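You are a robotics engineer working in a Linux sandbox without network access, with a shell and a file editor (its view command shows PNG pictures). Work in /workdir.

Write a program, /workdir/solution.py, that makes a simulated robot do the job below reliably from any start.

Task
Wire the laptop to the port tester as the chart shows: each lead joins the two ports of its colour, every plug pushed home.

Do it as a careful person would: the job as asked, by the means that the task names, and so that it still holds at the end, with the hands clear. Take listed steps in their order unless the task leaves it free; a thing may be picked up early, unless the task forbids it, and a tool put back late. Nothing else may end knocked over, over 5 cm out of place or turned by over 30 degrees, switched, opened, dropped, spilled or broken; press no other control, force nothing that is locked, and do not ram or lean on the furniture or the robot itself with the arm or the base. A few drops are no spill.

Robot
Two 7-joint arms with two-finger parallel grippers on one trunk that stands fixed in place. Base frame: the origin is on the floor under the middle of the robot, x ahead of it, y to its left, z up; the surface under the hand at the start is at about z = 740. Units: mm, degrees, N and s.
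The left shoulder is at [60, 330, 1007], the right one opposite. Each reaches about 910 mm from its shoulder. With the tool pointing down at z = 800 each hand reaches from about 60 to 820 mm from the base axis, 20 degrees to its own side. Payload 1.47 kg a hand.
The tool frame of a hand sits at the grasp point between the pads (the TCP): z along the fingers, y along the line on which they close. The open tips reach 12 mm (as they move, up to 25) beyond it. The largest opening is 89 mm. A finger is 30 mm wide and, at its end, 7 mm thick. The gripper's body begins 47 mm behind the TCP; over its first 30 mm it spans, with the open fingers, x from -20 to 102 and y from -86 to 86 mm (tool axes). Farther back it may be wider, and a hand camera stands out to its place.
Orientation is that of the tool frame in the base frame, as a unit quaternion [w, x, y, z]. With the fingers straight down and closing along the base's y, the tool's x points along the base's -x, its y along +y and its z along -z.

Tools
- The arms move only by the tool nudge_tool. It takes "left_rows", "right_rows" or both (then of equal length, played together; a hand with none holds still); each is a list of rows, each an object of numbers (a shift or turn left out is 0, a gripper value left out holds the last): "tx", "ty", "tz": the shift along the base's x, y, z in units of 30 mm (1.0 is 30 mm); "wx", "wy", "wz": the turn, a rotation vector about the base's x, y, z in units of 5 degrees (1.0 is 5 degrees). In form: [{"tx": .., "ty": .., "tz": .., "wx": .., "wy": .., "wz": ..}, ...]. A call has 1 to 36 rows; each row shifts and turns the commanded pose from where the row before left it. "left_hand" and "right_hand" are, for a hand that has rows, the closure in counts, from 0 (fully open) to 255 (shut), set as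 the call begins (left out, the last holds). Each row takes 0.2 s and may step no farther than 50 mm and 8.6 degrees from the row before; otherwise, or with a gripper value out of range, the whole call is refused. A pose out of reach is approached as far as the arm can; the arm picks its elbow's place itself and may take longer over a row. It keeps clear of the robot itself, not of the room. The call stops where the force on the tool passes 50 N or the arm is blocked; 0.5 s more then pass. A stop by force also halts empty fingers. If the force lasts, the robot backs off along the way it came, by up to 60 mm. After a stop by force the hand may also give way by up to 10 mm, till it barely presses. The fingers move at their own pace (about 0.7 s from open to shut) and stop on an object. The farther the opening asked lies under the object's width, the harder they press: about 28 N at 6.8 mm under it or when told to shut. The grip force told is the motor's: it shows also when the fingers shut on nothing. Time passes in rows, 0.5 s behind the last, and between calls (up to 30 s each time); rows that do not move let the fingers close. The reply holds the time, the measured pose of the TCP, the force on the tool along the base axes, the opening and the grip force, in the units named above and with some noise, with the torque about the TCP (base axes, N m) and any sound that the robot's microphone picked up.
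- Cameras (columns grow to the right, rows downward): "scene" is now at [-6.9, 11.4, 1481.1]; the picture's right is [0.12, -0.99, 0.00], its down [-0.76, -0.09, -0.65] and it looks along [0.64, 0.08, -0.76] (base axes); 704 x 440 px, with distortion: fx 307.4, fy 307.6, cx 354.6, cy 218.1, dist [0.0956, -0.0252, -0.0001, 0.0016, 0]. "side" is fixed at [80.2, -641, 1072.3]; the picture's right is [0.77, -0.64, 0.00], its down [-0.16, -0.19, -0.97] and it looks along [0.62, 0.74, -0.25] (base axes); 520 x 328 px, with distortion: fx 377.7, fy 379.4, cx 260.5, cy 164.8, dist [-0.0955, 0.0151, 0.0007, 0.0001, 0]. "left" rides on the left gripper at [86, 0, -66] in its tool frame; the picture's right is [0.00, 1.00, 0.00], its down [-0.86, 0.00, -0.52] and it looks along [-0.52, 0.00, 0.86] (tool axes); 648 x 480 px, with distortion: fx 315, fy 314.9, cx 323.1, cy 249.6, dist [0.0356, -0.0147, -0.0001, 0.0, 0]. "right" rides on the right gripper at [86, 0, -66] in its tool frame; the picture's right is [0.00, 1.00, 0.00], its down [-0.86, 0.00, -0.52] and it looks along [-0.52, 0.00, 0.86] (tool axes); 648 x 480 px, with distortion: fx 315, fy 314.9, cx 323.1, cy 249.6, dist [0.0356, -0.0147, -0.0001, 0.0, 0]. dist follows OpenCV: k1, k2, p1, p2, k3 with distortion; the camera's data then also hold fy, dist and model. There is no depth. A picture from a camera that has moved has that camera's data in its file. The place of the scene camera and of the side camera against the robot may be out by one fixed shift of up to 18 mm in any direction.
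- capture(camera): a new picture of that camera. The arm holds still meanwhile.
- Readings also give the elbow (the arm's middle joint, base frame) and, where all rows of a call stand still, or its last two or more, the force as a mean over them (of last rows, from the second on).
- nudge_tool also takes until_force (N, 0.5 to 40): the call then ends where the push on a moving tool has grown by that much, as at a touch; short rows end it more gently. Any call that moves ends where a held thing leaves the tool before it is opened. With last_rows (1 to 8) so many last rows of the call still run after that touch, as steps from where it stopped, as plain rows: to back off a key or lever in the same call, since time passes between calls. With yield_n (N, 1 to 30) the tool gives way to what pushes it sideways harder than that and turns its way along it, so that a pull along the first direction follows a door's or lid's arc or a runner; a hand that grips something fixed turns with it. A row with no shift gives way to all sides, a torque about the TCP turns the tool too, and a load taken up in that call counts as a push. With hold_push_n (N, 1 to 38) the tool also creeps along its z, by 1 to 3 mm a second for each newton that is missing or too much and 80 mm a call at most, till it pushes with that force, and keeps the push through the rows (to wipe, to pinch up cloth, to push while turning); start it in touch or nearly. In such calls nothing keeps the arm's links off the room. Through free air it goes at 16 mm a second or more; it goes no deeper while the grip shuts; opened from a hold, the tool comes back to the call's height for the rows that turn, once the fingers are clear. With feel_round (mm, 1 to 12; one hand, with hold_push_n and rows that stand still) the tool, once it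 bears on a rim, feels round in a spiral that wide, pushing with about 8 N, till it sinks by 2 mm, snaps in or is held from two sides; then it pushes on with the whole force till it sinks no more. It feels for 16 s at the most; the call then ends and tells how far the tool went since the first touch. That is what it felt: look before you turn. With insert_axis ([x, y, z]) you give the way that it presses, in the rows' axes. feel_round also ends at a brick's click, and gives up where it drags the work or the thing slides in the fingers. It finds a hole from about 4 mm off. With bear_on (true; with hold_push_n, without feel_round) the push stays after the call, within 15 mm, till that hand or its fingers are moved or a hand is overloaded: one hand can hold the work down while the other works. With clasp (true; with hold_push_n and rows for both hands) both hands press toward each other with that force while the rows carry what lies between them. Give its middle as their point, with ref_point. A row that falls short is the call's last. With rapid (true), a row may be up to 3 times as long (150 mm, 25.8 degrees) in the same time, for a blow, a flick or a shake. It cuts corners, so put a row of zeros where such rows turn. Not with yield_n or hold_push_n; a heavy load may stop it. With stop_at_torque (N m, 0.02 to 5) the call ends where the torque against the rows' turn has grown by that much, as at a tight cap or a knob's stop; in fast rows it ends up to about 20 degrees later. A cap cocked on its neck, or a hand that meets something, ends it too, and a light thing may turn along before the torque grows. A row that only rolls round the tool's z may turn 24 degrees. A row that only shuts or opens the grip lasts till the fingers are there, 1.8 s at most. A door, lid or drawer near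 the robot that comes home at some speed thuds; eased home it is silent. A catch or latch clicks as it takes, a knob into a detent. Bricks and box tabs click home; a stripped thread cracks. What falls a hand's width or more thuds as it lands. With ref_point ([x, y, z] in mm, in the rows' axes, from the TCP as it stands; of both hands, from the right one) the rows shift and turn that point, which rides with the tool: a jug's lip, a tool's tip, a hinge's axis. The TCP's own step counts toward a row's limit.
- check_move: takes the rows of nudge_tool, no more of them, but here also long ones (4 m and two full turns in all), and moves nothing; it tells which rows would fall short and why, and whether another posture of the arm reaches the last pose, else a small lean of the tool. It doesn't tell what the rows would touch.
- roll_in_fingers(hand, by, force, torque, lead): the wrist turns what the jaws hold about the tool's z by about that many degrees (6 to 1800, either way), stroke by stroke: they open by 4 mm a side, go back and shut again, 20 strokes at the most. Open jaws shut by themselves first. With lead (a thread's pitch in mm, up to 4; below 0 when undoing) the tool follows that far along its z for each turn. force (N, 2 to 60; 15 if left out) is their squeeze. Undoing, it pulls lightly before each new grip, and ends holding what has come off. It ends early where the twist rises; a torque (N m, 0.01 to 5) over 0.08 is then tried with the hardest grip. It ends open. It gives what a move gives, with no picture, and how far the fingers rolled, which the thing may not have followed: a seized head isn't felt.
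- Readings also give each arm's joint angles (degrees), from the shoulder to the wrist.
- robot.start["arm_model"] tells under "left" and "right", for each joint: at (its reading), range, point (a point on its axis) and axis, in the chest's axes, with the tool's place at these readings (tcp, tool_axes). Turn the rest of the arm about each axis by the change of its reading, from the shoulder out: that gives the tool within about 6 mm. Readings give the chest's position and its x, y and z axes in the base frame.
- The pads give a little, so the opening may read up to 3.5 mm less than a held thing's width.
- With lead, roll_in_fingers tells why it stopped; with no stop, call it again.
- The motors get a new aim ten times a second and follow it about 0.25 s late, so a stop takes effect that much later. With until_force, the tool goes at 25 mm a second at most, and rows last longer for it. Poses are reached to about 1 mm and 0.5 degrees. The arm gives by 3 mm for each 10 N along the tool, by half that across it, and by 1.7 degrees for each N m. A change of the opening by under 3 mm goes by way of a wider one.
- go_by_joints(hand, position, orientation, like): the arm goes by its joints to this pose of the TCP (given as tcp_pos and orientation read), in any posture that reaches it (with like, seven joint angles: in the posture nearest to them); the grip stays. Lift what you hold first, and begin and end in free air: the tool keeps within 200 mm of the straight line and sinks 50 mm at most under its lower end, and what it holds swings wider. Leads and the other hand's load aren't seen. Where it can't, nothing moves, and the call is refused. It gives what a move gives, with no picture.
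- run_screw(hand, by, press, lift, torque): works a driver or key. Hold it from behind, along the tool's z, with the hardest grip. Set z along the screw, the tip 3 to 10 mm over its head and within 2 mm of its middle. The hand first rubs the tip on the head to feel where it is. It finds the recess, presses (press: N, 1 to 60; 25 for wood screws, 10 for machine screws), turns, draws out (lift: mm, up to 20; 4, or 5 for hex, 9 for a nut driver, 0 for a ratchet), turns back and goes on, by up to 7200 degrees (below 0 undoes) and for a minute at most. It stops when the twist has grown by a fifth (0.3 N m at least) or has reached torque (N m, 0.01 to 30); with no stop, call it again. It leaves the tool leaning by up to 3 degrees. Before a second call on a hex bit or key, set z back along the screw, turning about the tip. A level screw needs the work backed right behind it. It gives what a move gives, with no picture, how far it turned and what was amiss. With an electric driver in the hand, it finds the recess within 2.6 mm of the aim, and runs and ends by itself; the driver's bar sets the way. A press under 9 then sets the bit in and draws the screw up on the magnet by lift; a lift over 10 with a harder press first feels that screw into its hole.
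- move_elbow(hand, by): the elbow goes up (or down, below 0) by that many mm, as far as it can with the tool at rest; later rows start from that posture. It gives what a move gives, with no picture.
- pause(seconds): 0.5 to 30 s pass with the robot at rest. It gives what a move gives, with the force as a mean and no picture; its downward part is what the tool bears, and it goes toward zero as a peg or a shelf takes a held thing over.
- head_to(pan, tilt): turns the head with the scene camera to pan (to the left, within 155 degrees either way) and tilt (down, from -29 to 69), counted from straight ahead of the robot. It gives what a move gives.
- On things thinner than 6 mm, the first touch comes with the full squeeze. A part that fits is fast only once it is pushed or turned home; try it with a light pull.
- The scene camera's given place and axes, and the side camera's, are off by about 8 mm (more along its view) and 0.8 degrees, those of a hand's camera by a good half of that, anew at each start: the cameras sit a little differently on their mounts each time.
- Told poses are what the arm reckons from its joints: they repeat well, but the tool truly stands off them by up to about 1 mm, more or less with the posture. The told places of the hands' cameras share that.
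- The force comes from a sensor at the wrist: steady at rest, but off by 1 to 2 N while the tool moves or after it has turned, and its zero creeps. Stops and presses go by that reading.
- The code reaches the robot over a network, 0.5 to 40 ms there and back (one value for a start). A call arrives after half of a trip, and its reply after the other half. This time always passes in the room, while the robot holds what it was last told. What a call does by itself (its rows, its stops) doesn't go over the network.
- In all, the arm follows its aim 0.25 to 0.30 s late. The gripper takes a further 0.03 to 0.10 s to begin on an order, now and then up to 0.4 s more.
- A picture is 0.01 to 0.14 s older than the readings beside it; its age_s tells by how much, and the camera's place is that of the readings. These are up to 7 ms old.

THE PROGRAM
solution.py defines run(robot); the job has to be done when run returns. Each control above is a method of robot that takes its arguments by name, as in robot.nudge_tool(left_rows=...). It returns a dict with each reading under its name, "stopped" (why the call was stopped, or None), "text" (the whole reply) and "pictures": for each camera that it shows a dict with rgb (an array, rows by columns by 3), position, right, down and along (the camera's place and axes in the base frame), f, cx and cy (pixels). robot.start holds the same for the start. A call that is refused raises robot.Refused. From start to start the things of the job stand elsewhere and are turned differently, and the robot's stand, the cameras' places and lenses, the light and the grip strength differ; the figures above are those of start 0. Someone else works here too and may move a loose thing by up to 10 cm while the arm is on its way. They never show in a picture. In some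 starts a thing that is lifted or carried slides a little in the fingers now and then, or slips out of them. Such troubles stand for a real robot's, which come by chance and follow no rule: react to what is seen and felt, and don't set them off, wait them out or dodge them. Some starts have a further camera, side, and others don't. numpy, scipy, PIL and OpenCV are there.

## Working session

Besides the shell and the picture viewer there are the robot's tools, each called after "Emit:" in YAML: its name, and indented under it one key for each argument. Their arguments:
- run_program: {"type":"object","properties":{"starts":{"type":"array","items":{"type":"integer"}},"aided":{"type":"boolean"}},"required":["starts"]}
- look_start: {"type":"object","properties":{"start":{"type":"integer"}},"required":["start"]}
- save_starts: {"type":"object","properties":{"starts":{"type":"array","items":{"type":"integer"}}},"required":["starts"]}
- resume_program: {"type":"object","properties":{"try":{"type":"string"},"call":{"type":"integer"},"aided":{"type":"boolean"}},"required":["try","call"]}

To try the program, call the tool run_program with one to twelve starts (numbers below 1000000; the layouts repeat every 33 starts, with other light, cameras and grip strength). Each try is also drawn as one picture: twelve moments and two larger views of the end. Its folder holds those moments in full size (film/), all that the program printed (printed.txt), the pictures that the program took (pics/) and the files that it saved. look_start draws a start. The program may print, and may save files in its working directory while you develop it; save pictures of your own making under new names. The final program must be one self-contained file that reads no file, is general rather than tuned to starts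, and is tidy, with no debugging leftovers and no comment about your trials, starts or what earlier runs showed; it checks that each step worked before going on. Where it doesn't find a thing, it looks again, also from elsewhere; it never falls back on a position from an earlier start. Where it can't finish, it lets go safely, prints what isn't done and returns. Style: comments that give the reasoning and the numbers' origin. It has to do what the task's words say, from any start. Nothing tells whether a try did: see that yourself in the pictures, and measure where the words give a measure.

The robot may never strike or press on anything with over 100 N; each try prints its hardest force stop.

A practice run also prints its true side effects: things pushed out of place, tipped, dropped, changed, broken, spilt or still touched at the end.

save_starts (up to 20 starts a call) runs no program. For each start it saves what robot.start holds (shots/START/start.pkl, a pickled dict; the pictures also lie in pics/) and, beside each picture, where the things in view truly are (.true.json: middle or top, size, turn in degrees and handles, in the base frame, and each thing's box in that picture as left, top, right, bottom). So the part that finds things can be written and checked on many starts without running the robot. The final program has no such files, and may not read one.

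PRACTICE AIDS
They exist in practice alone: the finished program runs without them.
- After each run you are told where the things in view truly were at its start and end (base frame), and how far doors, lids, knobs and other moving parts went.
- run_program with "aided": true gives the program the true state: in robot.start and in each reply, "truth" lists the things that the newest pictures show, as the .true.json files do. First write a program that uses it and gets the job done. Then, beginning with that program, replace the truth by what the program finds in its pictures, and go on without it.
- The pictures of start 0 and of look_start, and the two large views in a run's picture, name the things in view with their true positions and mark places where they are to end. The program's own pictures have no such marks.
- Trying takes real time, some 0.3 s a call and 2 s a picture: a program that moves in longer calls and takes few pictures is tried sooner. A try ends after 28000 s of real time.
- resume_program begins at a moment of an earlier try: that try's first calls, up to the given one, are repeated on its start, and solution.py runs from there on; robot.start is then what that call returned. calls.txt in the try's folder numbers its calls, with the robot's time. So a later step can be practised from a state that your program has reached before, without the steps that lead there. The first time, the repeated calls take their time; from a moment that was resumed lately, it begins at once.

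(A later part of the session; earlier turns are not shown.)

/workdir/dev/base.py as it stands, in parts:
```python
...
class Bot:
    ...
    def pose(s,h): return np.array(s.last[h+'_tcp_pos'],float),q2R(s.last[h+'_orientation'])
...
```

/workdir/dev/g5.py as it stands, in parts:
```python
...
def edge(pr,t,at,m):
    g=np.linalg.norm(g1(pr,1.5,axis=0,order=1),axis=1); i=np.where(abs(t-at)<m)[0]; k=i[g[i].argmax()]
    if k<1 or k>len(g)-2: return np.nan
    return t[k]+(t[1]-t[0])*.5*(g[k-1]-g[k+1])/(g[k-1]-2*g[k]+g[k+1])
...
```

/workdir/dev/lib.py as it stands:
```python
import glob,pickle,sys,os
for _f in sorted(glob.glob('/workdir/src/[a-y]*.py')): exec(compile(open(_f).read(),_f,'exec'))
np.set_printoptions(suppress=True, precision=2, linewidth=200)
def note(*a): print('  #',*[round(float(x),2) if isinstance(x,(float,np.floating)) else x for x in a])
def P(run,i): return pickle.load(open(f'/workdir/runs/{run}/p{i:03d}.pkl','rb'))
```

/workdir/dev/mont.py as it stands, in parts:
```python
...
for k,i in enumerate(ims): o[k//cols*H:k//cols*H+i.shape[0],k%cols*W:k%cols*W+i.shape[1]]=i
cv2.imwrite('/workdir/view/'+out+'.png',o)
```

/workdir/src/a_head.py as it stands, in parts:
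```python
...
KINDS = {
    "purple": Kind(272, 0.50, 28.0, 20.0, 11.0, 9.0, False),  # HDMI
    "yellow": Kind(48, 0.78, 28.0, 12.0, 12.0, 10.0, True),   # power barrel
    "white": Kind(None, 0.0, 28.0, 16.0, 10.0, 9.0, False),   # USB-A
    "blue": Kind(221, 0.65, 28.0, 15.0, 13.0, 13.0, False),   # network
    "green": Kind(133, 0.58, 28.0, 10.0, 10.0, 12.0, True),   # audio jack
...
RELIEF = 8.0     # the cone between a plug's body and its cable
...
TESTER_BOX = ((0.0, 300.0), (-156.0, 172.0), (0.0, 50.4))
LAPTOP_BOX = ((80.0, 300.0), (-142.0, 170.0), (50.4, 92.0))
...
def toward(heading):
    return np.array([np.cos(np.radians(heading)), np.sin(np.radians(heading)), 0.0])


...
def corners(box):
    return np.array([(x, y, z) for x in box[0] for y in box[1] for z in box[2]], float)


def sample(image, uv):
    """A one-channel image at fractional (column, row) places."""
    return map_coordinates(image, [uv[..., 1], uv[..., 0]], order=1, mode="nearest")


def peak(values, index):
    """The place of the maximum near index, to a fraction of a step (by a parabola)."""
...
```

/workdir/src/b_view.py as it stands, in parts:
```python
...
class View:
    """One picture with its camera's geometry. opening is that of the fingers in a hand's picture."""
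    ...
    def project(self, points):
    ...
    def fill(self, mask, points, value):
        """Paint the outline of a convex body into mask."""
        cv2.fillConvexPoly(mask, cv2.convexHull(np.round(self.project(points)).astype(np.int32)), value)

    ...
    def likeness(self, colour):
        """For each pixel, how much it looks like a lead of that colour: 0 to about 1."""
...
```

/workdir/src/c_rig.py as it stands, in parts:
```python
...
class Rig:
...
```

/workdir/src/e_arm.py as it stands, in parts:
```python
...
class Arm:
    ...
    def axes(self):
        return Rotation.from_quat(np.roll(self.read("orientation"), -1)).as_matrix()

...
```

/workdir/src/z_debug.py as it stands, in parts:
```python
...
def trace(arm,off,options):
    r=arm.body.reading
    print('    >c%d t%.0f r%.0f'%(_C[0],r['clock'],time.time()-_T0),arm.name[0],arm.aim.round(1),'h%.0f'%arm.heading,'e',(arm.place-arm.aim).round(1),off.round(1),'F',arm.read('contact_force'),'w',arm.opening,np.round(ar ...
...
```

```bash
cd /workdir; cat > src/d_plug.py <<'E'
# ----------------------------------------------------------------------------------------------
# Finding and measuring plugs
# ----------------------------------------------------------------------------------------------

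class Plug:
    """A plug's pose: the middle of its body, the heading of its tip, the tip's rise, its roll."""

    def __init__(self, colour, pose, quality=0.0):
        self.colour, self.kind = colour, KINDS[colour]
        self.pose = np.array(pose, float)
        self.middle = self.pose[:3]
        self.heading, self.rise, self.roll = self.pose[3:]
        self.axes = Rotation.from_euler("ZYX", (self.heading, -self.rise, self.roll), degrees=True).as_matrix()
        self.quality = quality

    def at(self, points):
        return self.middle + np.asarray(points, float) @ self.axes.T

    def along(self, distances):
        return self.middle + np.multiply.outer(distances, self.axes[:, 0])

    @property
    def tip(self):
        return self.along(self.kind.length / 2 + self.kind.tip)

    def outline(self):
        """The corners, in its own frame, of what shows in its colour.

        Of a white plug only the top is brighter than the table. A round one is an eight-sided prism.
        """
        kind = self.kind
        if kind.round:
            section = [toward(22.5 + 45 * i)[:2] * kind.width / 2 / np.cos(np.pi / 8) for i in range(8)]
        else:
            levels = (1,) if kind.hue is None else (-1, 1)
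            section = [(y * kind.width / 2, z * kind.height / 2) for y in (-1, 1) for z in levels]
        return np.array([(x * kind.length / 2, y, z) for x in (-1, 1) for y, z in section])


class Plan:
    """A map of a level plane, one cell a millimetre: rows go along x and columns along y."""

    def __init__(self, x_range, y_range):
        self.corner = np.array([x_range[0], y_range[0]], float)
        self.x, self.y = np.meshgrid(np.arange(*x_range), np.arange(*y_range), indexing="ij")

    def pixels(self, view, z):
        return view.project(np.stack([self.x, self.y, np.full(self.x.shape, z)], -1)).astype(np.float32)

    def read(self, layer, points, outside=0.0):
        cells = np.asarray(points, float)[..., :2] - self.corner
        return map_coordinates(layer, np.moveaxis(cells, -1, 0), order=1, cval=outside)


def flatten(image, pixels):
    return cv2.remap(image, pixels, None, cv2.INTER_LINEAR)


def disc(diameter):
    return cv2.getStructuringElement(cv2.MORPH_ELLIPSE, (int(diameter) | 1,) * 2)


def plug_template(kind, heading, reach=36):
    """Weights for a plan: colour on the body and on the cone behind it, none beside or before it."""
    x, y = np.mgrid[-reach:reach + 1, -reach:reach + 1]
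    cos, sin, _ = toward(heading)
    ahead, aside = x * cos + y * sin, np.abs(y * cos - x * sin)
    half_length, half_width = kind.length / 2, kind.width / 2
    body = (abs(ahead) < half_length) & (aside < half_width)
    cone = (-ahead > half_length + 3) & (-ahead < half_length + 16) & (aside < 2)
    ring = (abs(ahead) < half_length + 12) & (aside < half_width + 7)
    ring &= ((abs(ahead) > half_length + 3) | (aside > half_width + 2)) & ((ahead > 0) | (aside > 5))
    nose = ring & (ahead > 0) & (aside < 3)
    return (body / body.sum() + 0.2 * (cone / cone.sum() - nose / nose.sum()) - ring / ring.sum()).astype(np.float32)


def spot_plugs(view, colour, plan, floor, usable):
    """Rough poses of what may be plugs of that colour lying at the height floor."""
    kind = KINDS[colour]
    z = floor + kind.height / 2
    pixels = plan.pixels(view, floor + kind.height if kind.hue is None else z)
    like = np.minimum(flatten(view.likeness(colour) * usable, pixels), 1.0)
    # Blurring by a third of the body's width keeps a plug and thins a cable out; what is still
    # there after a far wider blur is a cloth, a tray or a mat.
    bulk = cv2.GaussianBlur(like, (0, 0), 0.33 * kind.width) * (cv2.blur(like, (61, 61)) < 0.33)
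    found, reach = [], 56
    padded = np.pad(like, reach)
    templates = {heading: plug_template(kind, heading) for heading in range(0, 360, 6)}
    while bulk.max() > 0.42 and len(found) < 5:
        row, column = np.unravel_index(bulk.argmax(), bulk.shape)
        window = padded[row:row + 2 * reach + 1, column:column + 2 * reach + 1]
        scores = {heading: cv2.matchTemplate(window, template, cv2.TM_CCORR) for heading, template in templates.items()}
        heading = max(scores, key=lambda h: scores[h].max())
        best = scores[heading]
        cell = np.add((row, column), np.unravel_index(best.argmax(), best.shape)) - len(best) // 2
        found.append(Plug(colour, (*(plan.corner + cell), z, heading, 0, 0), best.max()))
        cv2.line(bulk, (int(column), int(row)), (int(cell[1]), int(cell[0])), 0, 36)
    return sorted((plug for plug in found if plug.quality > 0.45), key=lambda plug: -plug.quality)


def trace_outline(view, plug, reach):
    """Follow the plug's expected outline and look within reach pixels for where its colour ends.

    Gives the outline's points in the plug's frame, their outward normals in the picture, the edge
    found for each and how much the likeness drops there.
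    """
    model = plug.outline()
    uv = view.project(plug.at(model))
    hull = cv2.convexHull(uv.astype(np.float32), returnPoints=False).ravel()
    points, normals = [np.zeros((0, 3))], [np.zeros((0, 2))]
    for i, j in zip(hull, np.roll(hull, -1)):
        side = uv[j] - uv[i]
        count = int(np.linalg.norm(side) / 2.0)
        if count:
            normal = np.array([side[1], -side[0]]) / np.linalg.norm(side)
            # The ends are left out, since the corners are rounded.
            share = 0.1 + 0.8 * (np.arange(count) + 0.5) / count
            points.append(model[i] + share[:, None] * (model[j] - model[i]))
            normals.append(np.tile(normal * np.sign(normal @ (uv[i] - uv.mean(0))), (count, 1)))
    points, normals = np.concatenate(points), np.concatenate(normals)
    uv = view.project(plug.at(points))
    # Where the cone and the cable cross the outline there is no edge.
    tail = view.project(plug.along(-plug.kind.length / 2 - np.arange(0.0, 2 * RELIEF)))
    scale = view.focal[0] / max((plug.middle - view.place) @ view.axes[2], 1.0)
    clear = np.linalg.norm(uv[:, None] - tail, axis=2).min(1) > 3.8 * scale
    points, normals, uv = points[clear], normals[clear], uv[clear]

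    offsets = np.arange(-reach - 2.0, reach + 2.01, 0.5)
    profiles = sample(view.likeness(plug.colour), uv[:, None] + offsets[:, None] * normals[:, None])
    slopes = -gaussian_filter1d(profiles, 1.0, axis=1, order=1)
    best = np.argmax(slopes * np.exp(-0.5 * (offsets / reach) ** 2) * (abs(offsets) <= reach), axis=1)
    places = offsets[0] + 0.5 * np.array([peak(slope, i) for slope, i in zip(slopes, best)])
    rows = np.arange(len(best))
    drop = profiles[rows, np.maximum(best - 4, 0)] - profiles[rows, np.minimum(best + 4, len(offsets) - 1)]
    return points, normals, uv + places[:, None] * normals, drop


def fit_plug(views, plug, freedom, reaches=(7.0, 4.0, 2.5)):
    """Lay the plug's outline on the edges in the views. freedom: how far each number may be off.

    The result's quality is the share of the outline that lies within a pixel of a clear edge.
    """
    prior, freedom = plug.pose, np.maximum(freedom, 1e-3)
    state = np.zeros(7)  # the pose's change in units of freedom, and how much blur swells the outline

    def misfit(state):
        moved = Plug(plug.colour, prior + state[:6] * freedom)
        return [((view.project(moved.at(points)) - edges) * normals).sum(1) + 0.3 * state[6]
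                for view, (points, normals, edges, _) in zip(views, traces)]

    def cost(state):
        errors = np.concatenate(misfit(state))
        # Stray edges count less and less; neighbouring points share their errors, hence the 0.7.
        return np.r_[0.7 * weights * np.sign(errors) * np.sqrt(np.log1p((errors / 0.6) ** 2)), state]

    for reach in reaches:
        traces = [trace_outline(view, plug, reach) for view in views]
        weights = np.clip((np.concatenate([trace[3] for trace in traces]) - 0.15) / 0.25, 0, 1)
        state = least_squares(cost, state, xtol=1e-3, ftol=1e-3, max_nfev=15).x
        plug = Plug(plug.colour, prior + state[:6] * freedom)
    plug.quality = float(np.sum(weights * (abs(np.concatenate(misfit(state))) < 1.0)) / max(len(weights), 10))
    plug.swell = 0.3*state[6]
    return plug


E
cat >> dev/lib.py <<'E'
def draw(view,plugs,r=55,sc=3,like=None):
    c=view.project(plugs[0].middle); 
    M=np.array([[sc,0,-(c[0]-r)*sc],[0,sc,-(c[1]-r)*sc]])
    src=view.picture['rgb'][:,:,::-1] if like is None else cv2.cvtColor((view.likeness(like)*200).astype(np.uint8),cv2.COLOR_GRAY2BGR)
    im=cv2.warpAffine(np.ascontiguousarray(src),M,(int(2*r*sc),int(2*r*sc)),flags=cv2.INTER_CUBIC)
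    for p,col in zip(plugs,[(255,255,0),(255,0,255),(0,0,0)]*3):
        uv=(view.project(p.at(p.outline()))-c+r)*sc
        cv2.polylines(im,[cv2.convexHull((uv*16).astype(np.int32))],True,col,1,cv2.LINE_AA,4)
        t=(view.project(p.tip)-c+r)*sc; cv2.circle(im,tuple(t.astype(int)),2,col,-1)
    cv2.putText(im,'%.2f'%plugs[0].quality,(2,12),0,.4,(0,0,255),1)
    return im
def sheet(ims,cols,name='a'):
    H=max(i.shape[0] for i in ims);W=max(i.shape[1] for i in ims)
    o=np.zeros((H*((len(ims)+cols-1)//cols),W*cols,3),np.uint8)
    for k,i in enumerate(ims): o[k//cols*H:k//cols*H+i.shape[0],k%cols*W:k%cols*W+i.shape[1]]=i
    cv2.imwrite('/workdir/view/'+name+'.png',o)
E
cat > dev/t2.py <<'E'
exec(open('/workdir/dev/lib.py').read())
import time
ims=[]; D={}
for s in(0,7,22,32):
  run=f'007_start{s}'
  for ids,cols in((range(11,18),('purple','white','blue','green')),(list(range(26,31))+[18,19,20],('red','yellow','orange'))):
    vs=[]
    for i in ids:
        p=P(run,i); m,o,h=pickle.load(open(f'runs/{run}/cal_{p["arm"]}.pk','rb')); rig=Rig(*o,h)
        v=View(dict(p,position=p['position']+p['tcp']-View(p).tcp),m,p['cast'],p['opening']); v.us=v.free.copy(); v.fill(v.us,rig.at(corners(TESTER_BOX)),0); v.fill(v.us,rig.at(corners(LAPTOP_BOX)),0); vs.append(v)
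    plan=Plan((400,660),(o[1]-430,o[1]+520))
    for c in cols:
        F=[]
        for v in vs:
            f=spot_plugs(v,c,plan,740,v.us)
            if f:
                g=fit_plug([v],f[0],(5,5,0,10,0,0)); F.append((v,f[0],g))
        print(s,c,' '.join('%.2f/%.2f'%(f.quality,g.quality) for v,f,g in F))
        F=[x for x in F if x[2].quality>.55]
        if not F: continue
        g=max(F,key=lambda x:x[2].quality)[2]; V=[v for v,f,k in F if np.linalg.norm(k.middle-g.middle)<4]
        g=fit_plug(V,g,(5,5,3,10,5,5)); print('    ',g.pose,round(g.quality,2),round(g.swell,2),np.std([k.pose[[0,1,3]] for v,f,k in F if v in V],0))
        v=min(V,key=lambda v:np.linalg.norm(v.place-g.middle)+300*abs((v.place-g.middle)@g.axes[:,0])/np.linalg.norm(v.place-g.middle))
        ims.append(draw(v,[g],r=70,sc=1.4)); D.setdefault(c,[]).append((V,g))
sheet(ims,7)
for c,L in D.items():
    k0=KINDS[c]; T=[]
    for V,g in L:
        for v in V:
            if np.linalg.norm(v.place-g.middle)<260:
                g2=fit_plug([v],Plug(c,(*g.pose[:2],740+k0.height/2,g.heading,0,0)),(5,5,0,10,0,0)); T.append((v,g2,trace_outline(v,g2,5)))
    def res(x):
        o=[]
        for n,(v,g,(pt,nr,ed,dr)) in enumerate(T):
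            d=x[4+3*n:7+3*n]; g=Plug(c,g.pose+[d[0],d[1],(x[2]-k0.height)/2,d[2],0,0])
            o.append((((v.project(g.at(pt*x[:3]/k0[2:5]))-ed)*nr).sum(1)+x[3])*(dr>.3))
        return np.r_[np.concatenate(o),x[3]*5]
    r=least_squares(res,np.r_[k0[2:5],0,np.zeros(3*len(T))],loss='cauchy',f_scale=.5); print(c,len(T),r.x[:4],np.median(abs(r.fun)))
E
python3 dev/t2.py
```

```text
0 purple 1.02/1.00 0.96/0.98 0.91/0.68 1.18/0.97 1.15/0.84 1.06/1.00 0.93/0.97
     [458.41 318.84 745.99 168.7   -1.05  -1.38] 0.74 -0.76 [0.36 0.59 0.56]
0 white 1.02/0.70 1.10/0.80 1.12/0.97 1.07/1.00 1.02/1.00
     [589.25 372.55 744.74 202.07   0.52  -1.28] 0.85 -0.57 [0.38 0.23 0.22]
0 blue 0.92/0.89 1.17/0.89 1.13/0.88 1.13/0.90 1.10/0.98
     [579.29 481.86 745.05 168.72  -0.98  -1.76] 0.59 0.04 [0.81 0.61 0.15]
0 green 0.97/1.00 0.76/0.85 1.09/1.00 0.62/0.38
     [558.57 319.27 747.03 190.43   0.09   1.42] 0.9 0.24 [ 0.7   0.76 84.83]
0 red 1.05/1.00 0.67/0.55 1.16/0.90 1.11/0.85
     [ 549.41 -345.48  745.38  205.7    -3.84   -0.93] 0.87 0.12 [0.32 0.16 0.1 ]
0 yellow 1.03/1.00 1.16/0.96 1.14/0.89 1.16/0.97 1.11/0.93 0.74/0.40
     [ 446.77 -262.54  745.67  190.3    -1.78    0.52] 0.85 0.69 [0.23 0.33 0.43]
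0 orange 1.01/0.91 1.13/0.85 1.17/0.45
     [ 550.26 -149.31  744.33  158.12    1.04    2.6 ] 0.84 0.34 [1.32 0.36 0.06]
7 purple 1.01/0.86 1.17/0.96 1.14/0.85 1.01/0.59 0.83/0.13
     [512.24 227.3  745.86 184.59  -5.02  -1.05] 0.75 -0.19 [0.86 0.27 0.38]
7 white 1.05/0.92 1.04/0.99 1.03/1.00 1.05/1.00 0.53/0.51
     [474.45 345.95 744.29 183.08   0.42  -0.08] 0.99 -0.68 [0.41 0.27 0.1 ]
7 blue 0.94/0.98 1.17/0.94 1.16/0.89
     [528.39 524.27 746.85 162.23  -5.93  -0.07] 0.92 -0.07 [0.2  0.2  0.36]
7 green 1.02/1.00 0.83/0.54 0.61/0.89
     [568.12 406.35 747.8  168.59   0.33  -0.81] 0.88 0.23 [0.73 0.09 0.16]
7 red 1.05/0.81 1.12/0.92 1.15/0.80
     [ 582.43 -357.71  744.54  178.88   -8.15    1.04] 0.9 0.66 [0.56 0.04 0.42]
7 yellow 1.01/0.94 1.12/0.99 1.11/0.93 1.14/0.94 0.74/0.36 1.12/0.90
     [ 543.44 -124.58  746.05  167.92    0.01   -3.35] 0.88 0.44 [0.56 0.11 0.33]
7 orange 0.96/0.98 0.79/0.62 0.99/0.64 0.60/0.10 0.59/0.28
     [447.56 -42.54 745.31 158.1    1.8    2.24] 0.98 0.55 [0. 0. 0.]
22 purple 1.02/0.87 0.78/0.59 1.18/0.87 1.16/0.87 1.09/0.99 0.99/0.88
     [464.9   25.73 746.25 185.63  -1.53   0.26] 0.66 -0.59 [ 0.84  0.62 67.28]
22 white 1.05/0.82 1.05/0.82 1.02/1.00 1.10/1.00
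     [531.37 153.22 744.87 177.85   0.09  -0.88] 1.0 -0.74 [0.11 0.04 0.14]
22 blue 1.03/0.87 1.17/0.90 1.17/0.88 1.12/0.99
     [481.08 213.31 747.05 189.88  -4.8   -0.38] 0.79 0.14 [0.47 0.47 0.28]
22 green 0.99/1.00 1.12/0.98 1.07/0.94 1.17/1.00 1.19/1.00 1.15/1.00 0.61/0.40
     [464.99  93.57 746.03 179.58  -0.18  -3.09] 0.87 0.49 [0.7  0.69 0.23]
22 red 1.07/0.85 1.08/0.91 1.16/0.89
     [ 558.24 -501.14  745.88  163.16   -5.97    0.1 ] 0.96 0.41 [0.06 0.06 0.07]
22 yellow 1.05/0.97 1.11/0.99 1.12/1.00 1.09/0.93 1.04/0.84 1.12/0.91 1.14/0.83 1.14/0.90
     [ 546.69 -340.85  746.08  150.43    0.23   -4.42] 0.86 0.19 [0.71 0.43 0.24]
22 orange 1.07/0.97 1.15/0.92 1.13/0.99 1.15/0.98 1.06/0.98 0.70/0.36 0.56/0.37 0.73/0.38
     [ 455.85 -456.35  745.33  188.99    0.81   -2.03] 0.89 0.07 [1.41 0.62 0.96]
32 purple 1.09/0.91 1.18/0.87 1.16/0.84
     [489.07  69.19 746.57 194.5   -7.8    0.59] 0.77 0.05 [0.86 0.22 0.16]
32 white 1.07/1.00 1.03/1.00 0.50/0.40
     [488.22 335.77 745.56 159.14  -1.05  -4.9 ] 0.92 -0.71 [0.85 0.08 0.09]
32 blue 0.93/0.97 1.18/0.88 1.16/0.91
     [615.41 339.71 747.21 154.66  -6.11   0.04] 0.78 -0.2 [0.93 0.07 0.21]
32 green 1.10/1.00 0.95/0.95
     [586.39  54.77 748.91 211.08  -1.42  -1.07] 0.95 0.18 [1.05 0.17 0.26]
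32 red 1.04/0.92 0.90/0.65 1.14/0.90 1.12/0.88 0.61/0.32
     [ 535.87 -411.64  744.68  188.81   -6.46    1.3 ] 0.77 0.33 [0.43 0.87 6.65]
32 yellow 0.96/0.92 1.13/0.99 1.06/0.92 0.97/0.95 1.05/0.91 0.80/0.32
     [ 612.64 -345.77  745.44  187.25   -0.89   -8.27] 0.87 0.39 [0.75 0.67 0.38]
32 orange 0.87/1.00 1.11/0.87 0.57/0.37 1.10/0.86 1.07/0.92 0.97/0.57 0.72/0.33 0.65/0.31
     [ 453.41 -255.82  743.92  164.89   -0.76    0.36] 0.7 0.27 [0.41 0.59 0.62]
purple 12 [26.47 18.51  8.38  2.16] 0.1880525046000443
white 10 [27.44 15.41 11.71 -0.43] 0.11199314004338312
blue 11 [25.79 13.12 11.4   2.66] 0.2019120957753655
green 9 [27.61 10.18 10.49  0.35] 0.13700528989266458
red 9 [26.2  14.32  7.2   2.8 ] 0.22407240224894487
yellow 16 [27.76 11.66 11.15  0.95] 0.24645640137922753
orange 6 [27.62 12.8   8.91 -0.02] 0.19952185795308017
```

View /workdir/view/a.png

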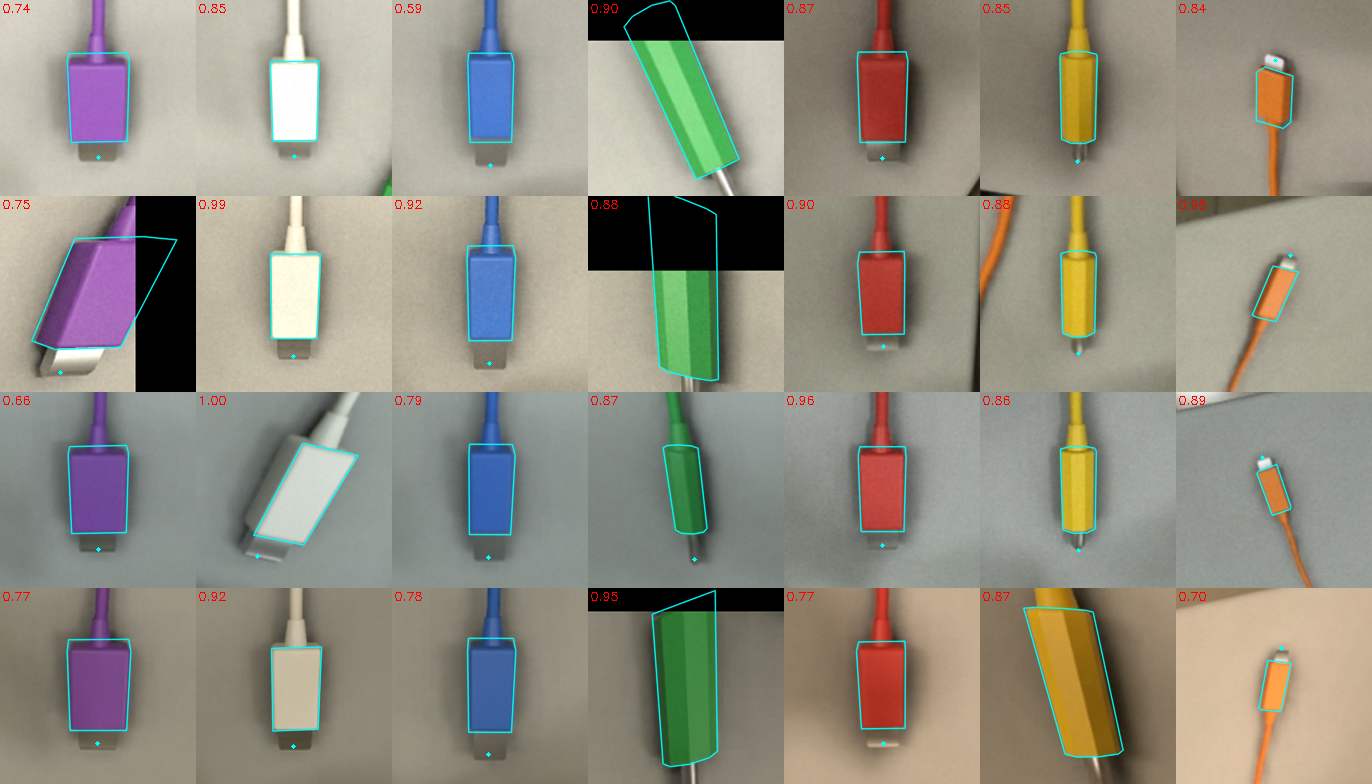

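```bash
cd /workdir && ls . src dev runs && wc -l src/*.py && cat src/a_head.py src/b_view.py
```

```text
.:
dev
pics
runs
shots
solution.py
src
start0
view

dev:
base.py
e1.py
e2.py
e3.py
e4.py
g1.py
g2.py
g3.py
g4.py
g5.py
g6.py
kin.py
last.sh
lay.py
lay.txt
lib.py
mont.py
t1.py
t2.py

runs:
002_start1
004_start0
005_start0
006_start0
007_start0
007_start22
007_start32
007_start7

src:
a_head.py
b_view.py
c_rig.py
d_plug.py
e_arm.py
z_debug.py
   86 src/a_head.py
   91 src/b_view.py
  124 src/c_rig.py
  165 src/d_plug.py
  135 src/e_arm.py
   23 src/z_debug.py
  624 total
"""Wire the laptop to the port tester: seven leads, each between the two ports of its colour.

Units: mm, degrees, N. A heading is a direction on the table, counted from the base's x to its y.
"""
from collections import namedtuple

import cv2
import numpy as np
from scipy.ndimage import gaussian_filter1d, map_coordinates
from scipy.optimize import least_squares
from scipy.spatial.transform import Rotation

# ----------------------------------------------------------------------------------------------
# The parts. Sizes are measured in hand-camera pictures, hue and saturation after white balance.
# ----------------------------------------------------------------------------------------------

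Kind = namedtuple("Kind", "hue sat length width height tip round")
KINDS = {
    "purple": Kind(272, 0.50, 28.0, 20.0, 11.0, 9.0, False),  # HDMI
    "yellow": Kind(48, 0.78, 28.0, 12.0, 12.0, 10.0, True),   # power barrel
    "white": Kind(None, 0.0, 28.0, 16.0, 10.0, 9.0, False),   # USB-A
    "blue": Kind(221, 0.65, 28.0, 15.0, 13.0, 13.0, False),   # network
    "green": Kind(133, 0.58, 28.0, 10.0, 10.0, 12.0, True),   # audio jack
    "red": Kind(3, 0.72, 28.0, 16.0, 10.0, 9.0, False),       # USB-A
    "orange": Kind(24, 0.75, 28.0, 13.0, 8.0, 7.0, False),    # USB-C
}
RELIEF = 8.0     # the cone between a plug's body and its cable
CABLE = 260.0    # between the two cones

# The ports from left to right, as the chart shows them.
ROWS = {
    "tester": ("purple", "yellow", "white", "blue", "green", "red", "orange"),
    "laptop": ("yellow", "blue", "purple", "red", "white", "orange", "green"),
}
# The rig's frame: origin on the table under the tester's middle port, x into the ports, z up.
PITCH = 42.0
ROW_MIDDLE = {"tester": (0.0, 0.0, 26.0), "laptop": (80.0, 21.0, 66.0)}
TESTER_BOX = ((0.0, 300.0), (-156.0, 172.0), (0.0, 50.4))
LAPTOP_BOX = ((80.0, 300.0), (-142.0, 170.0), (50.4, 92.0))

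TABLE_Z = 740.0                          # from the robot's description; refined by touch
CAMERA_AT = np.array([86.0, 0.0, -66.0])  # the hand camera in the tool frame, as described
CAMERA_AXES = np.array([[0.0, 1.0, 0.0], [-0.8559, 0.0, -0.5172], [-0.5172, 0.0, 0.8559]])
FINGER_REACH = 25.3                      # tips beyond the TCP at openings of 8 to 30 mm
FINGER_HALF = 15.0                       # half a finger's width
UP = np.array([0.0, 0.0, 1.0])


def turn(axis, degrees):
    return Rotation.from_euler(axis, degrees, degrees=True).as_matrix()


def toward(heading):
    return np.array([np.cos(np.radians(heading)), np.sin(np.radians(heading)), 0.0])


def heading_of(vector):
    return float(np.degrees(np.arctan2(vector[1], vector[0])))


def wrap(degrees):
    return (degrees + 180.0) % 360.0 - 180.0


def tool_axes(heading, lean=0.0):
    """Fingers down, the camera behind them looking along heading; lean swings the tips ahead."""
    return turn("z", heading) @ turn("y", -lean) @ np.diag([-1.0, 1.0, -1.0])


def corners(box):
    return np.array([(x, y, z) for x in box[0] for y in box[1] for z in box[2]], float)


def sample(image, uv):
    """A one-channel image at fractional (column, row) places."""
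    return map_coordinates(image, [uv[..., 1], uv[..., 0]], order=1, mode="nearest")


def peak(values, index):
    """The place of the maximum near index, to a fraction of a step (by a parabola)."""
    if not 0 < index < len(values) - 1:
        return float(index)
    a, b, c = values[index - 1:index + 2]
    return index + float(np.clip(0.5 * (a - c) / min(a - 2 * b + c, -1e-9), -1, 1))


# ----------------------------------------------------------------------------------------------
# Pictures
# ----------------------------------------------------------------------------------------------

class View:
    """One picture with its camera's geometry. opening is that of the fingers in a hand's picture."""

    def __init__(self, picture, mount=None, cast=None, opening=None):
        self.picture = picture
        self.rgb = picture["rgb"].astype(np.float32) / np.float32(1.0 if cast is None else cast)
        self.focal = np.array([picture["f"], picture.get("fy", picture["f"])], float)
        self.middle = np.array([picture["cx"], picture["cy"]], float)
        self.dist = np.array(picture.get("dist", np.zeros(5)), float)
        self.told_axes = np.array([picture["right"], picture["down"], picture["along"]], float)
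        self.told_place = np.array(picture["position"], float)
        self.tool_axes = self.told_axes.T @ CAMERA_AXES
        self.tcp = self.told_place - self.tool_axes @ CAMERA_AT
        self.remount(np.zeros(6) if mount is None else mount)
        self.free = np.ones(self.rgb.shape[:2], np.uint8)
        if opening is not None:
            self._mask_fingers(opening)
        self._likeness = {}

    def remount(self, mount):
        """Correct the told camera pose by a shift and a turn, both in the camera's own axes."""
        self.place = self.told_place + mount[:3] @ self.told_axes
        self.axes = Rotation.from_rotvec(mount[3:], degrees=True).as_matrix().T @ self.told_axes

    def _mask_fingers(self, opening):
        """A finger is 7 mm thick at its tip and widens in steps toward the linkage."""
        reach = np.interp(opening, (30, 54, 89), (FINGER_REACH, 22.2, 12.3))
        for side in (-1, 1):
            for thick, back in ((8, 0), (15, 18), (36, 42)):
                box = ((-16, 16), (side * opening / 2, side * (opening / 2 + thick)), (-47, reach - back + 1))
                self.fill(self.free, self.tcp + corners(box) @ self.tool_axes.T, 0)

    def project(self, points):
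        seen = (np.asarray(points, float) - self.place) @ self.axes.T
        depth = np.maximum(seen[..., 2], 1.0)
        x, y = seen[..., 0] / depth, seen[..., 1] / depth
        k1, k2, p1, p2, k3 = self.dist
        r2 = np.minimum(x * x + y * y, 2.6)  # the lens model folds back beyond the picture's corners
        radial = 1 + r2 * (k1 + r2 * (k2 + r2 * k3))
        bent = np.stack([x * radial + 2 * p1 * x * y + p2 * (r2 + 2 * x * x),
                         y * radial + 2 * p2 * x * y + p1 * (r2 + 2 * y * y)], -1)
        return np.clip(bent * self.focal + self.middle, -5000, 5000)

    def fill(self, mask, points, value):
        """Paint the outline of a convex body into mask."""
        cv2.fillConvexPoly(mask, cv2.convexHull(np.round(self.project(points)).astype(np.int32)), value)

    def shows(self, uv, mask=None):
        """Which places lie in the picture and are not behind a finger."""
        mask = self.free if mask is None else mask
        return map_coordinates(mask, [uv[..., 1], uv[..., 0]], order=0, mode="constant") > 0

    def likeness(self, colour):
        """For each pixel, how much it looks like a lead of that colour: 0 to about 1."""
        if colour not in self._likeness:
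            hue, sat, value = cv2.split(cv2.cvtColor(cv2.GaussianBlur(self.rgb, (0, 0), 0.6), cv2.COLOR_RGB2HSV))
            kind = KINDS[colour]
            if kind.hue is None:
                # White is 1.2 to 1.5 times as bright as the grey table around it.
                grey = value * (1 - sat / 2)
                small = cv2.resize(np.clip(grey, 0, 255), None, fx=0.25, fy=0.25, interpolation=cv2.INTER_AREA)
                plain = cv2.resize(((sat < 0.15) & (grey > 60) & (self.free > 0)).astype(np.float32),
                                   small.shape[::-1], interpolation=cv2.INTER_AREA) > 0.95
                small = cv2.inpaint(small.astype(np.uint8), (~plain).astype(np.uint8), 3, cv2.INPAINT_TELEA)
                table = cv2.resize(cv2.medianBlur(small, 27).astype(np.float32), grey.shape[::-1])
                span = np.clip(0.7 * (255 - table), 12, np.maximum(0.33 * table, 12))
                like = np.clip((grey - table) / span, 0, 1.2) * np.clip((0.27 - sat) / 0.1, 0, 1)
            else:
                # Red, orange and yellow are only 21 to 24 degrees of hue apart; the others have room.
                room = 11.0 if kind.hue < 60 else 26.0
                like = (np.clip((room - np.abs(wrap(hue - kind.hue))) / (0.3 * room), 0, 1)
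                        * np.clip(sat / kind.sat, 0, 1.2) * np.clip((value * sat - 8) / 12, 0, 1))
            self._likeness[colour] = like.astype(np.float32)
        return self._likeness[colour]


def colour_cast(view, y_middle):
    """The tint that a camera gives the grey table, taken from the strip before the rig."""
    x, y = np.meshgrid(np.arange(420.0, 600.0, 6.0), y_middle + np.arange(-300.0, 300.0, 6.0))
    uv = view.project(np.stack([x, y, np.full_like(x, TABLE_Z)], -1))
    uv = uv[view.shows(uv)].astype(int)
    if len(uv) < 100:
        return np.ones(3)
    colours = view.picture["rgb"][uv[:, 1], uv[:, 0]] + 1.0
    return np.median(colours / colours.mean(1, keepdims=True), 0)
```

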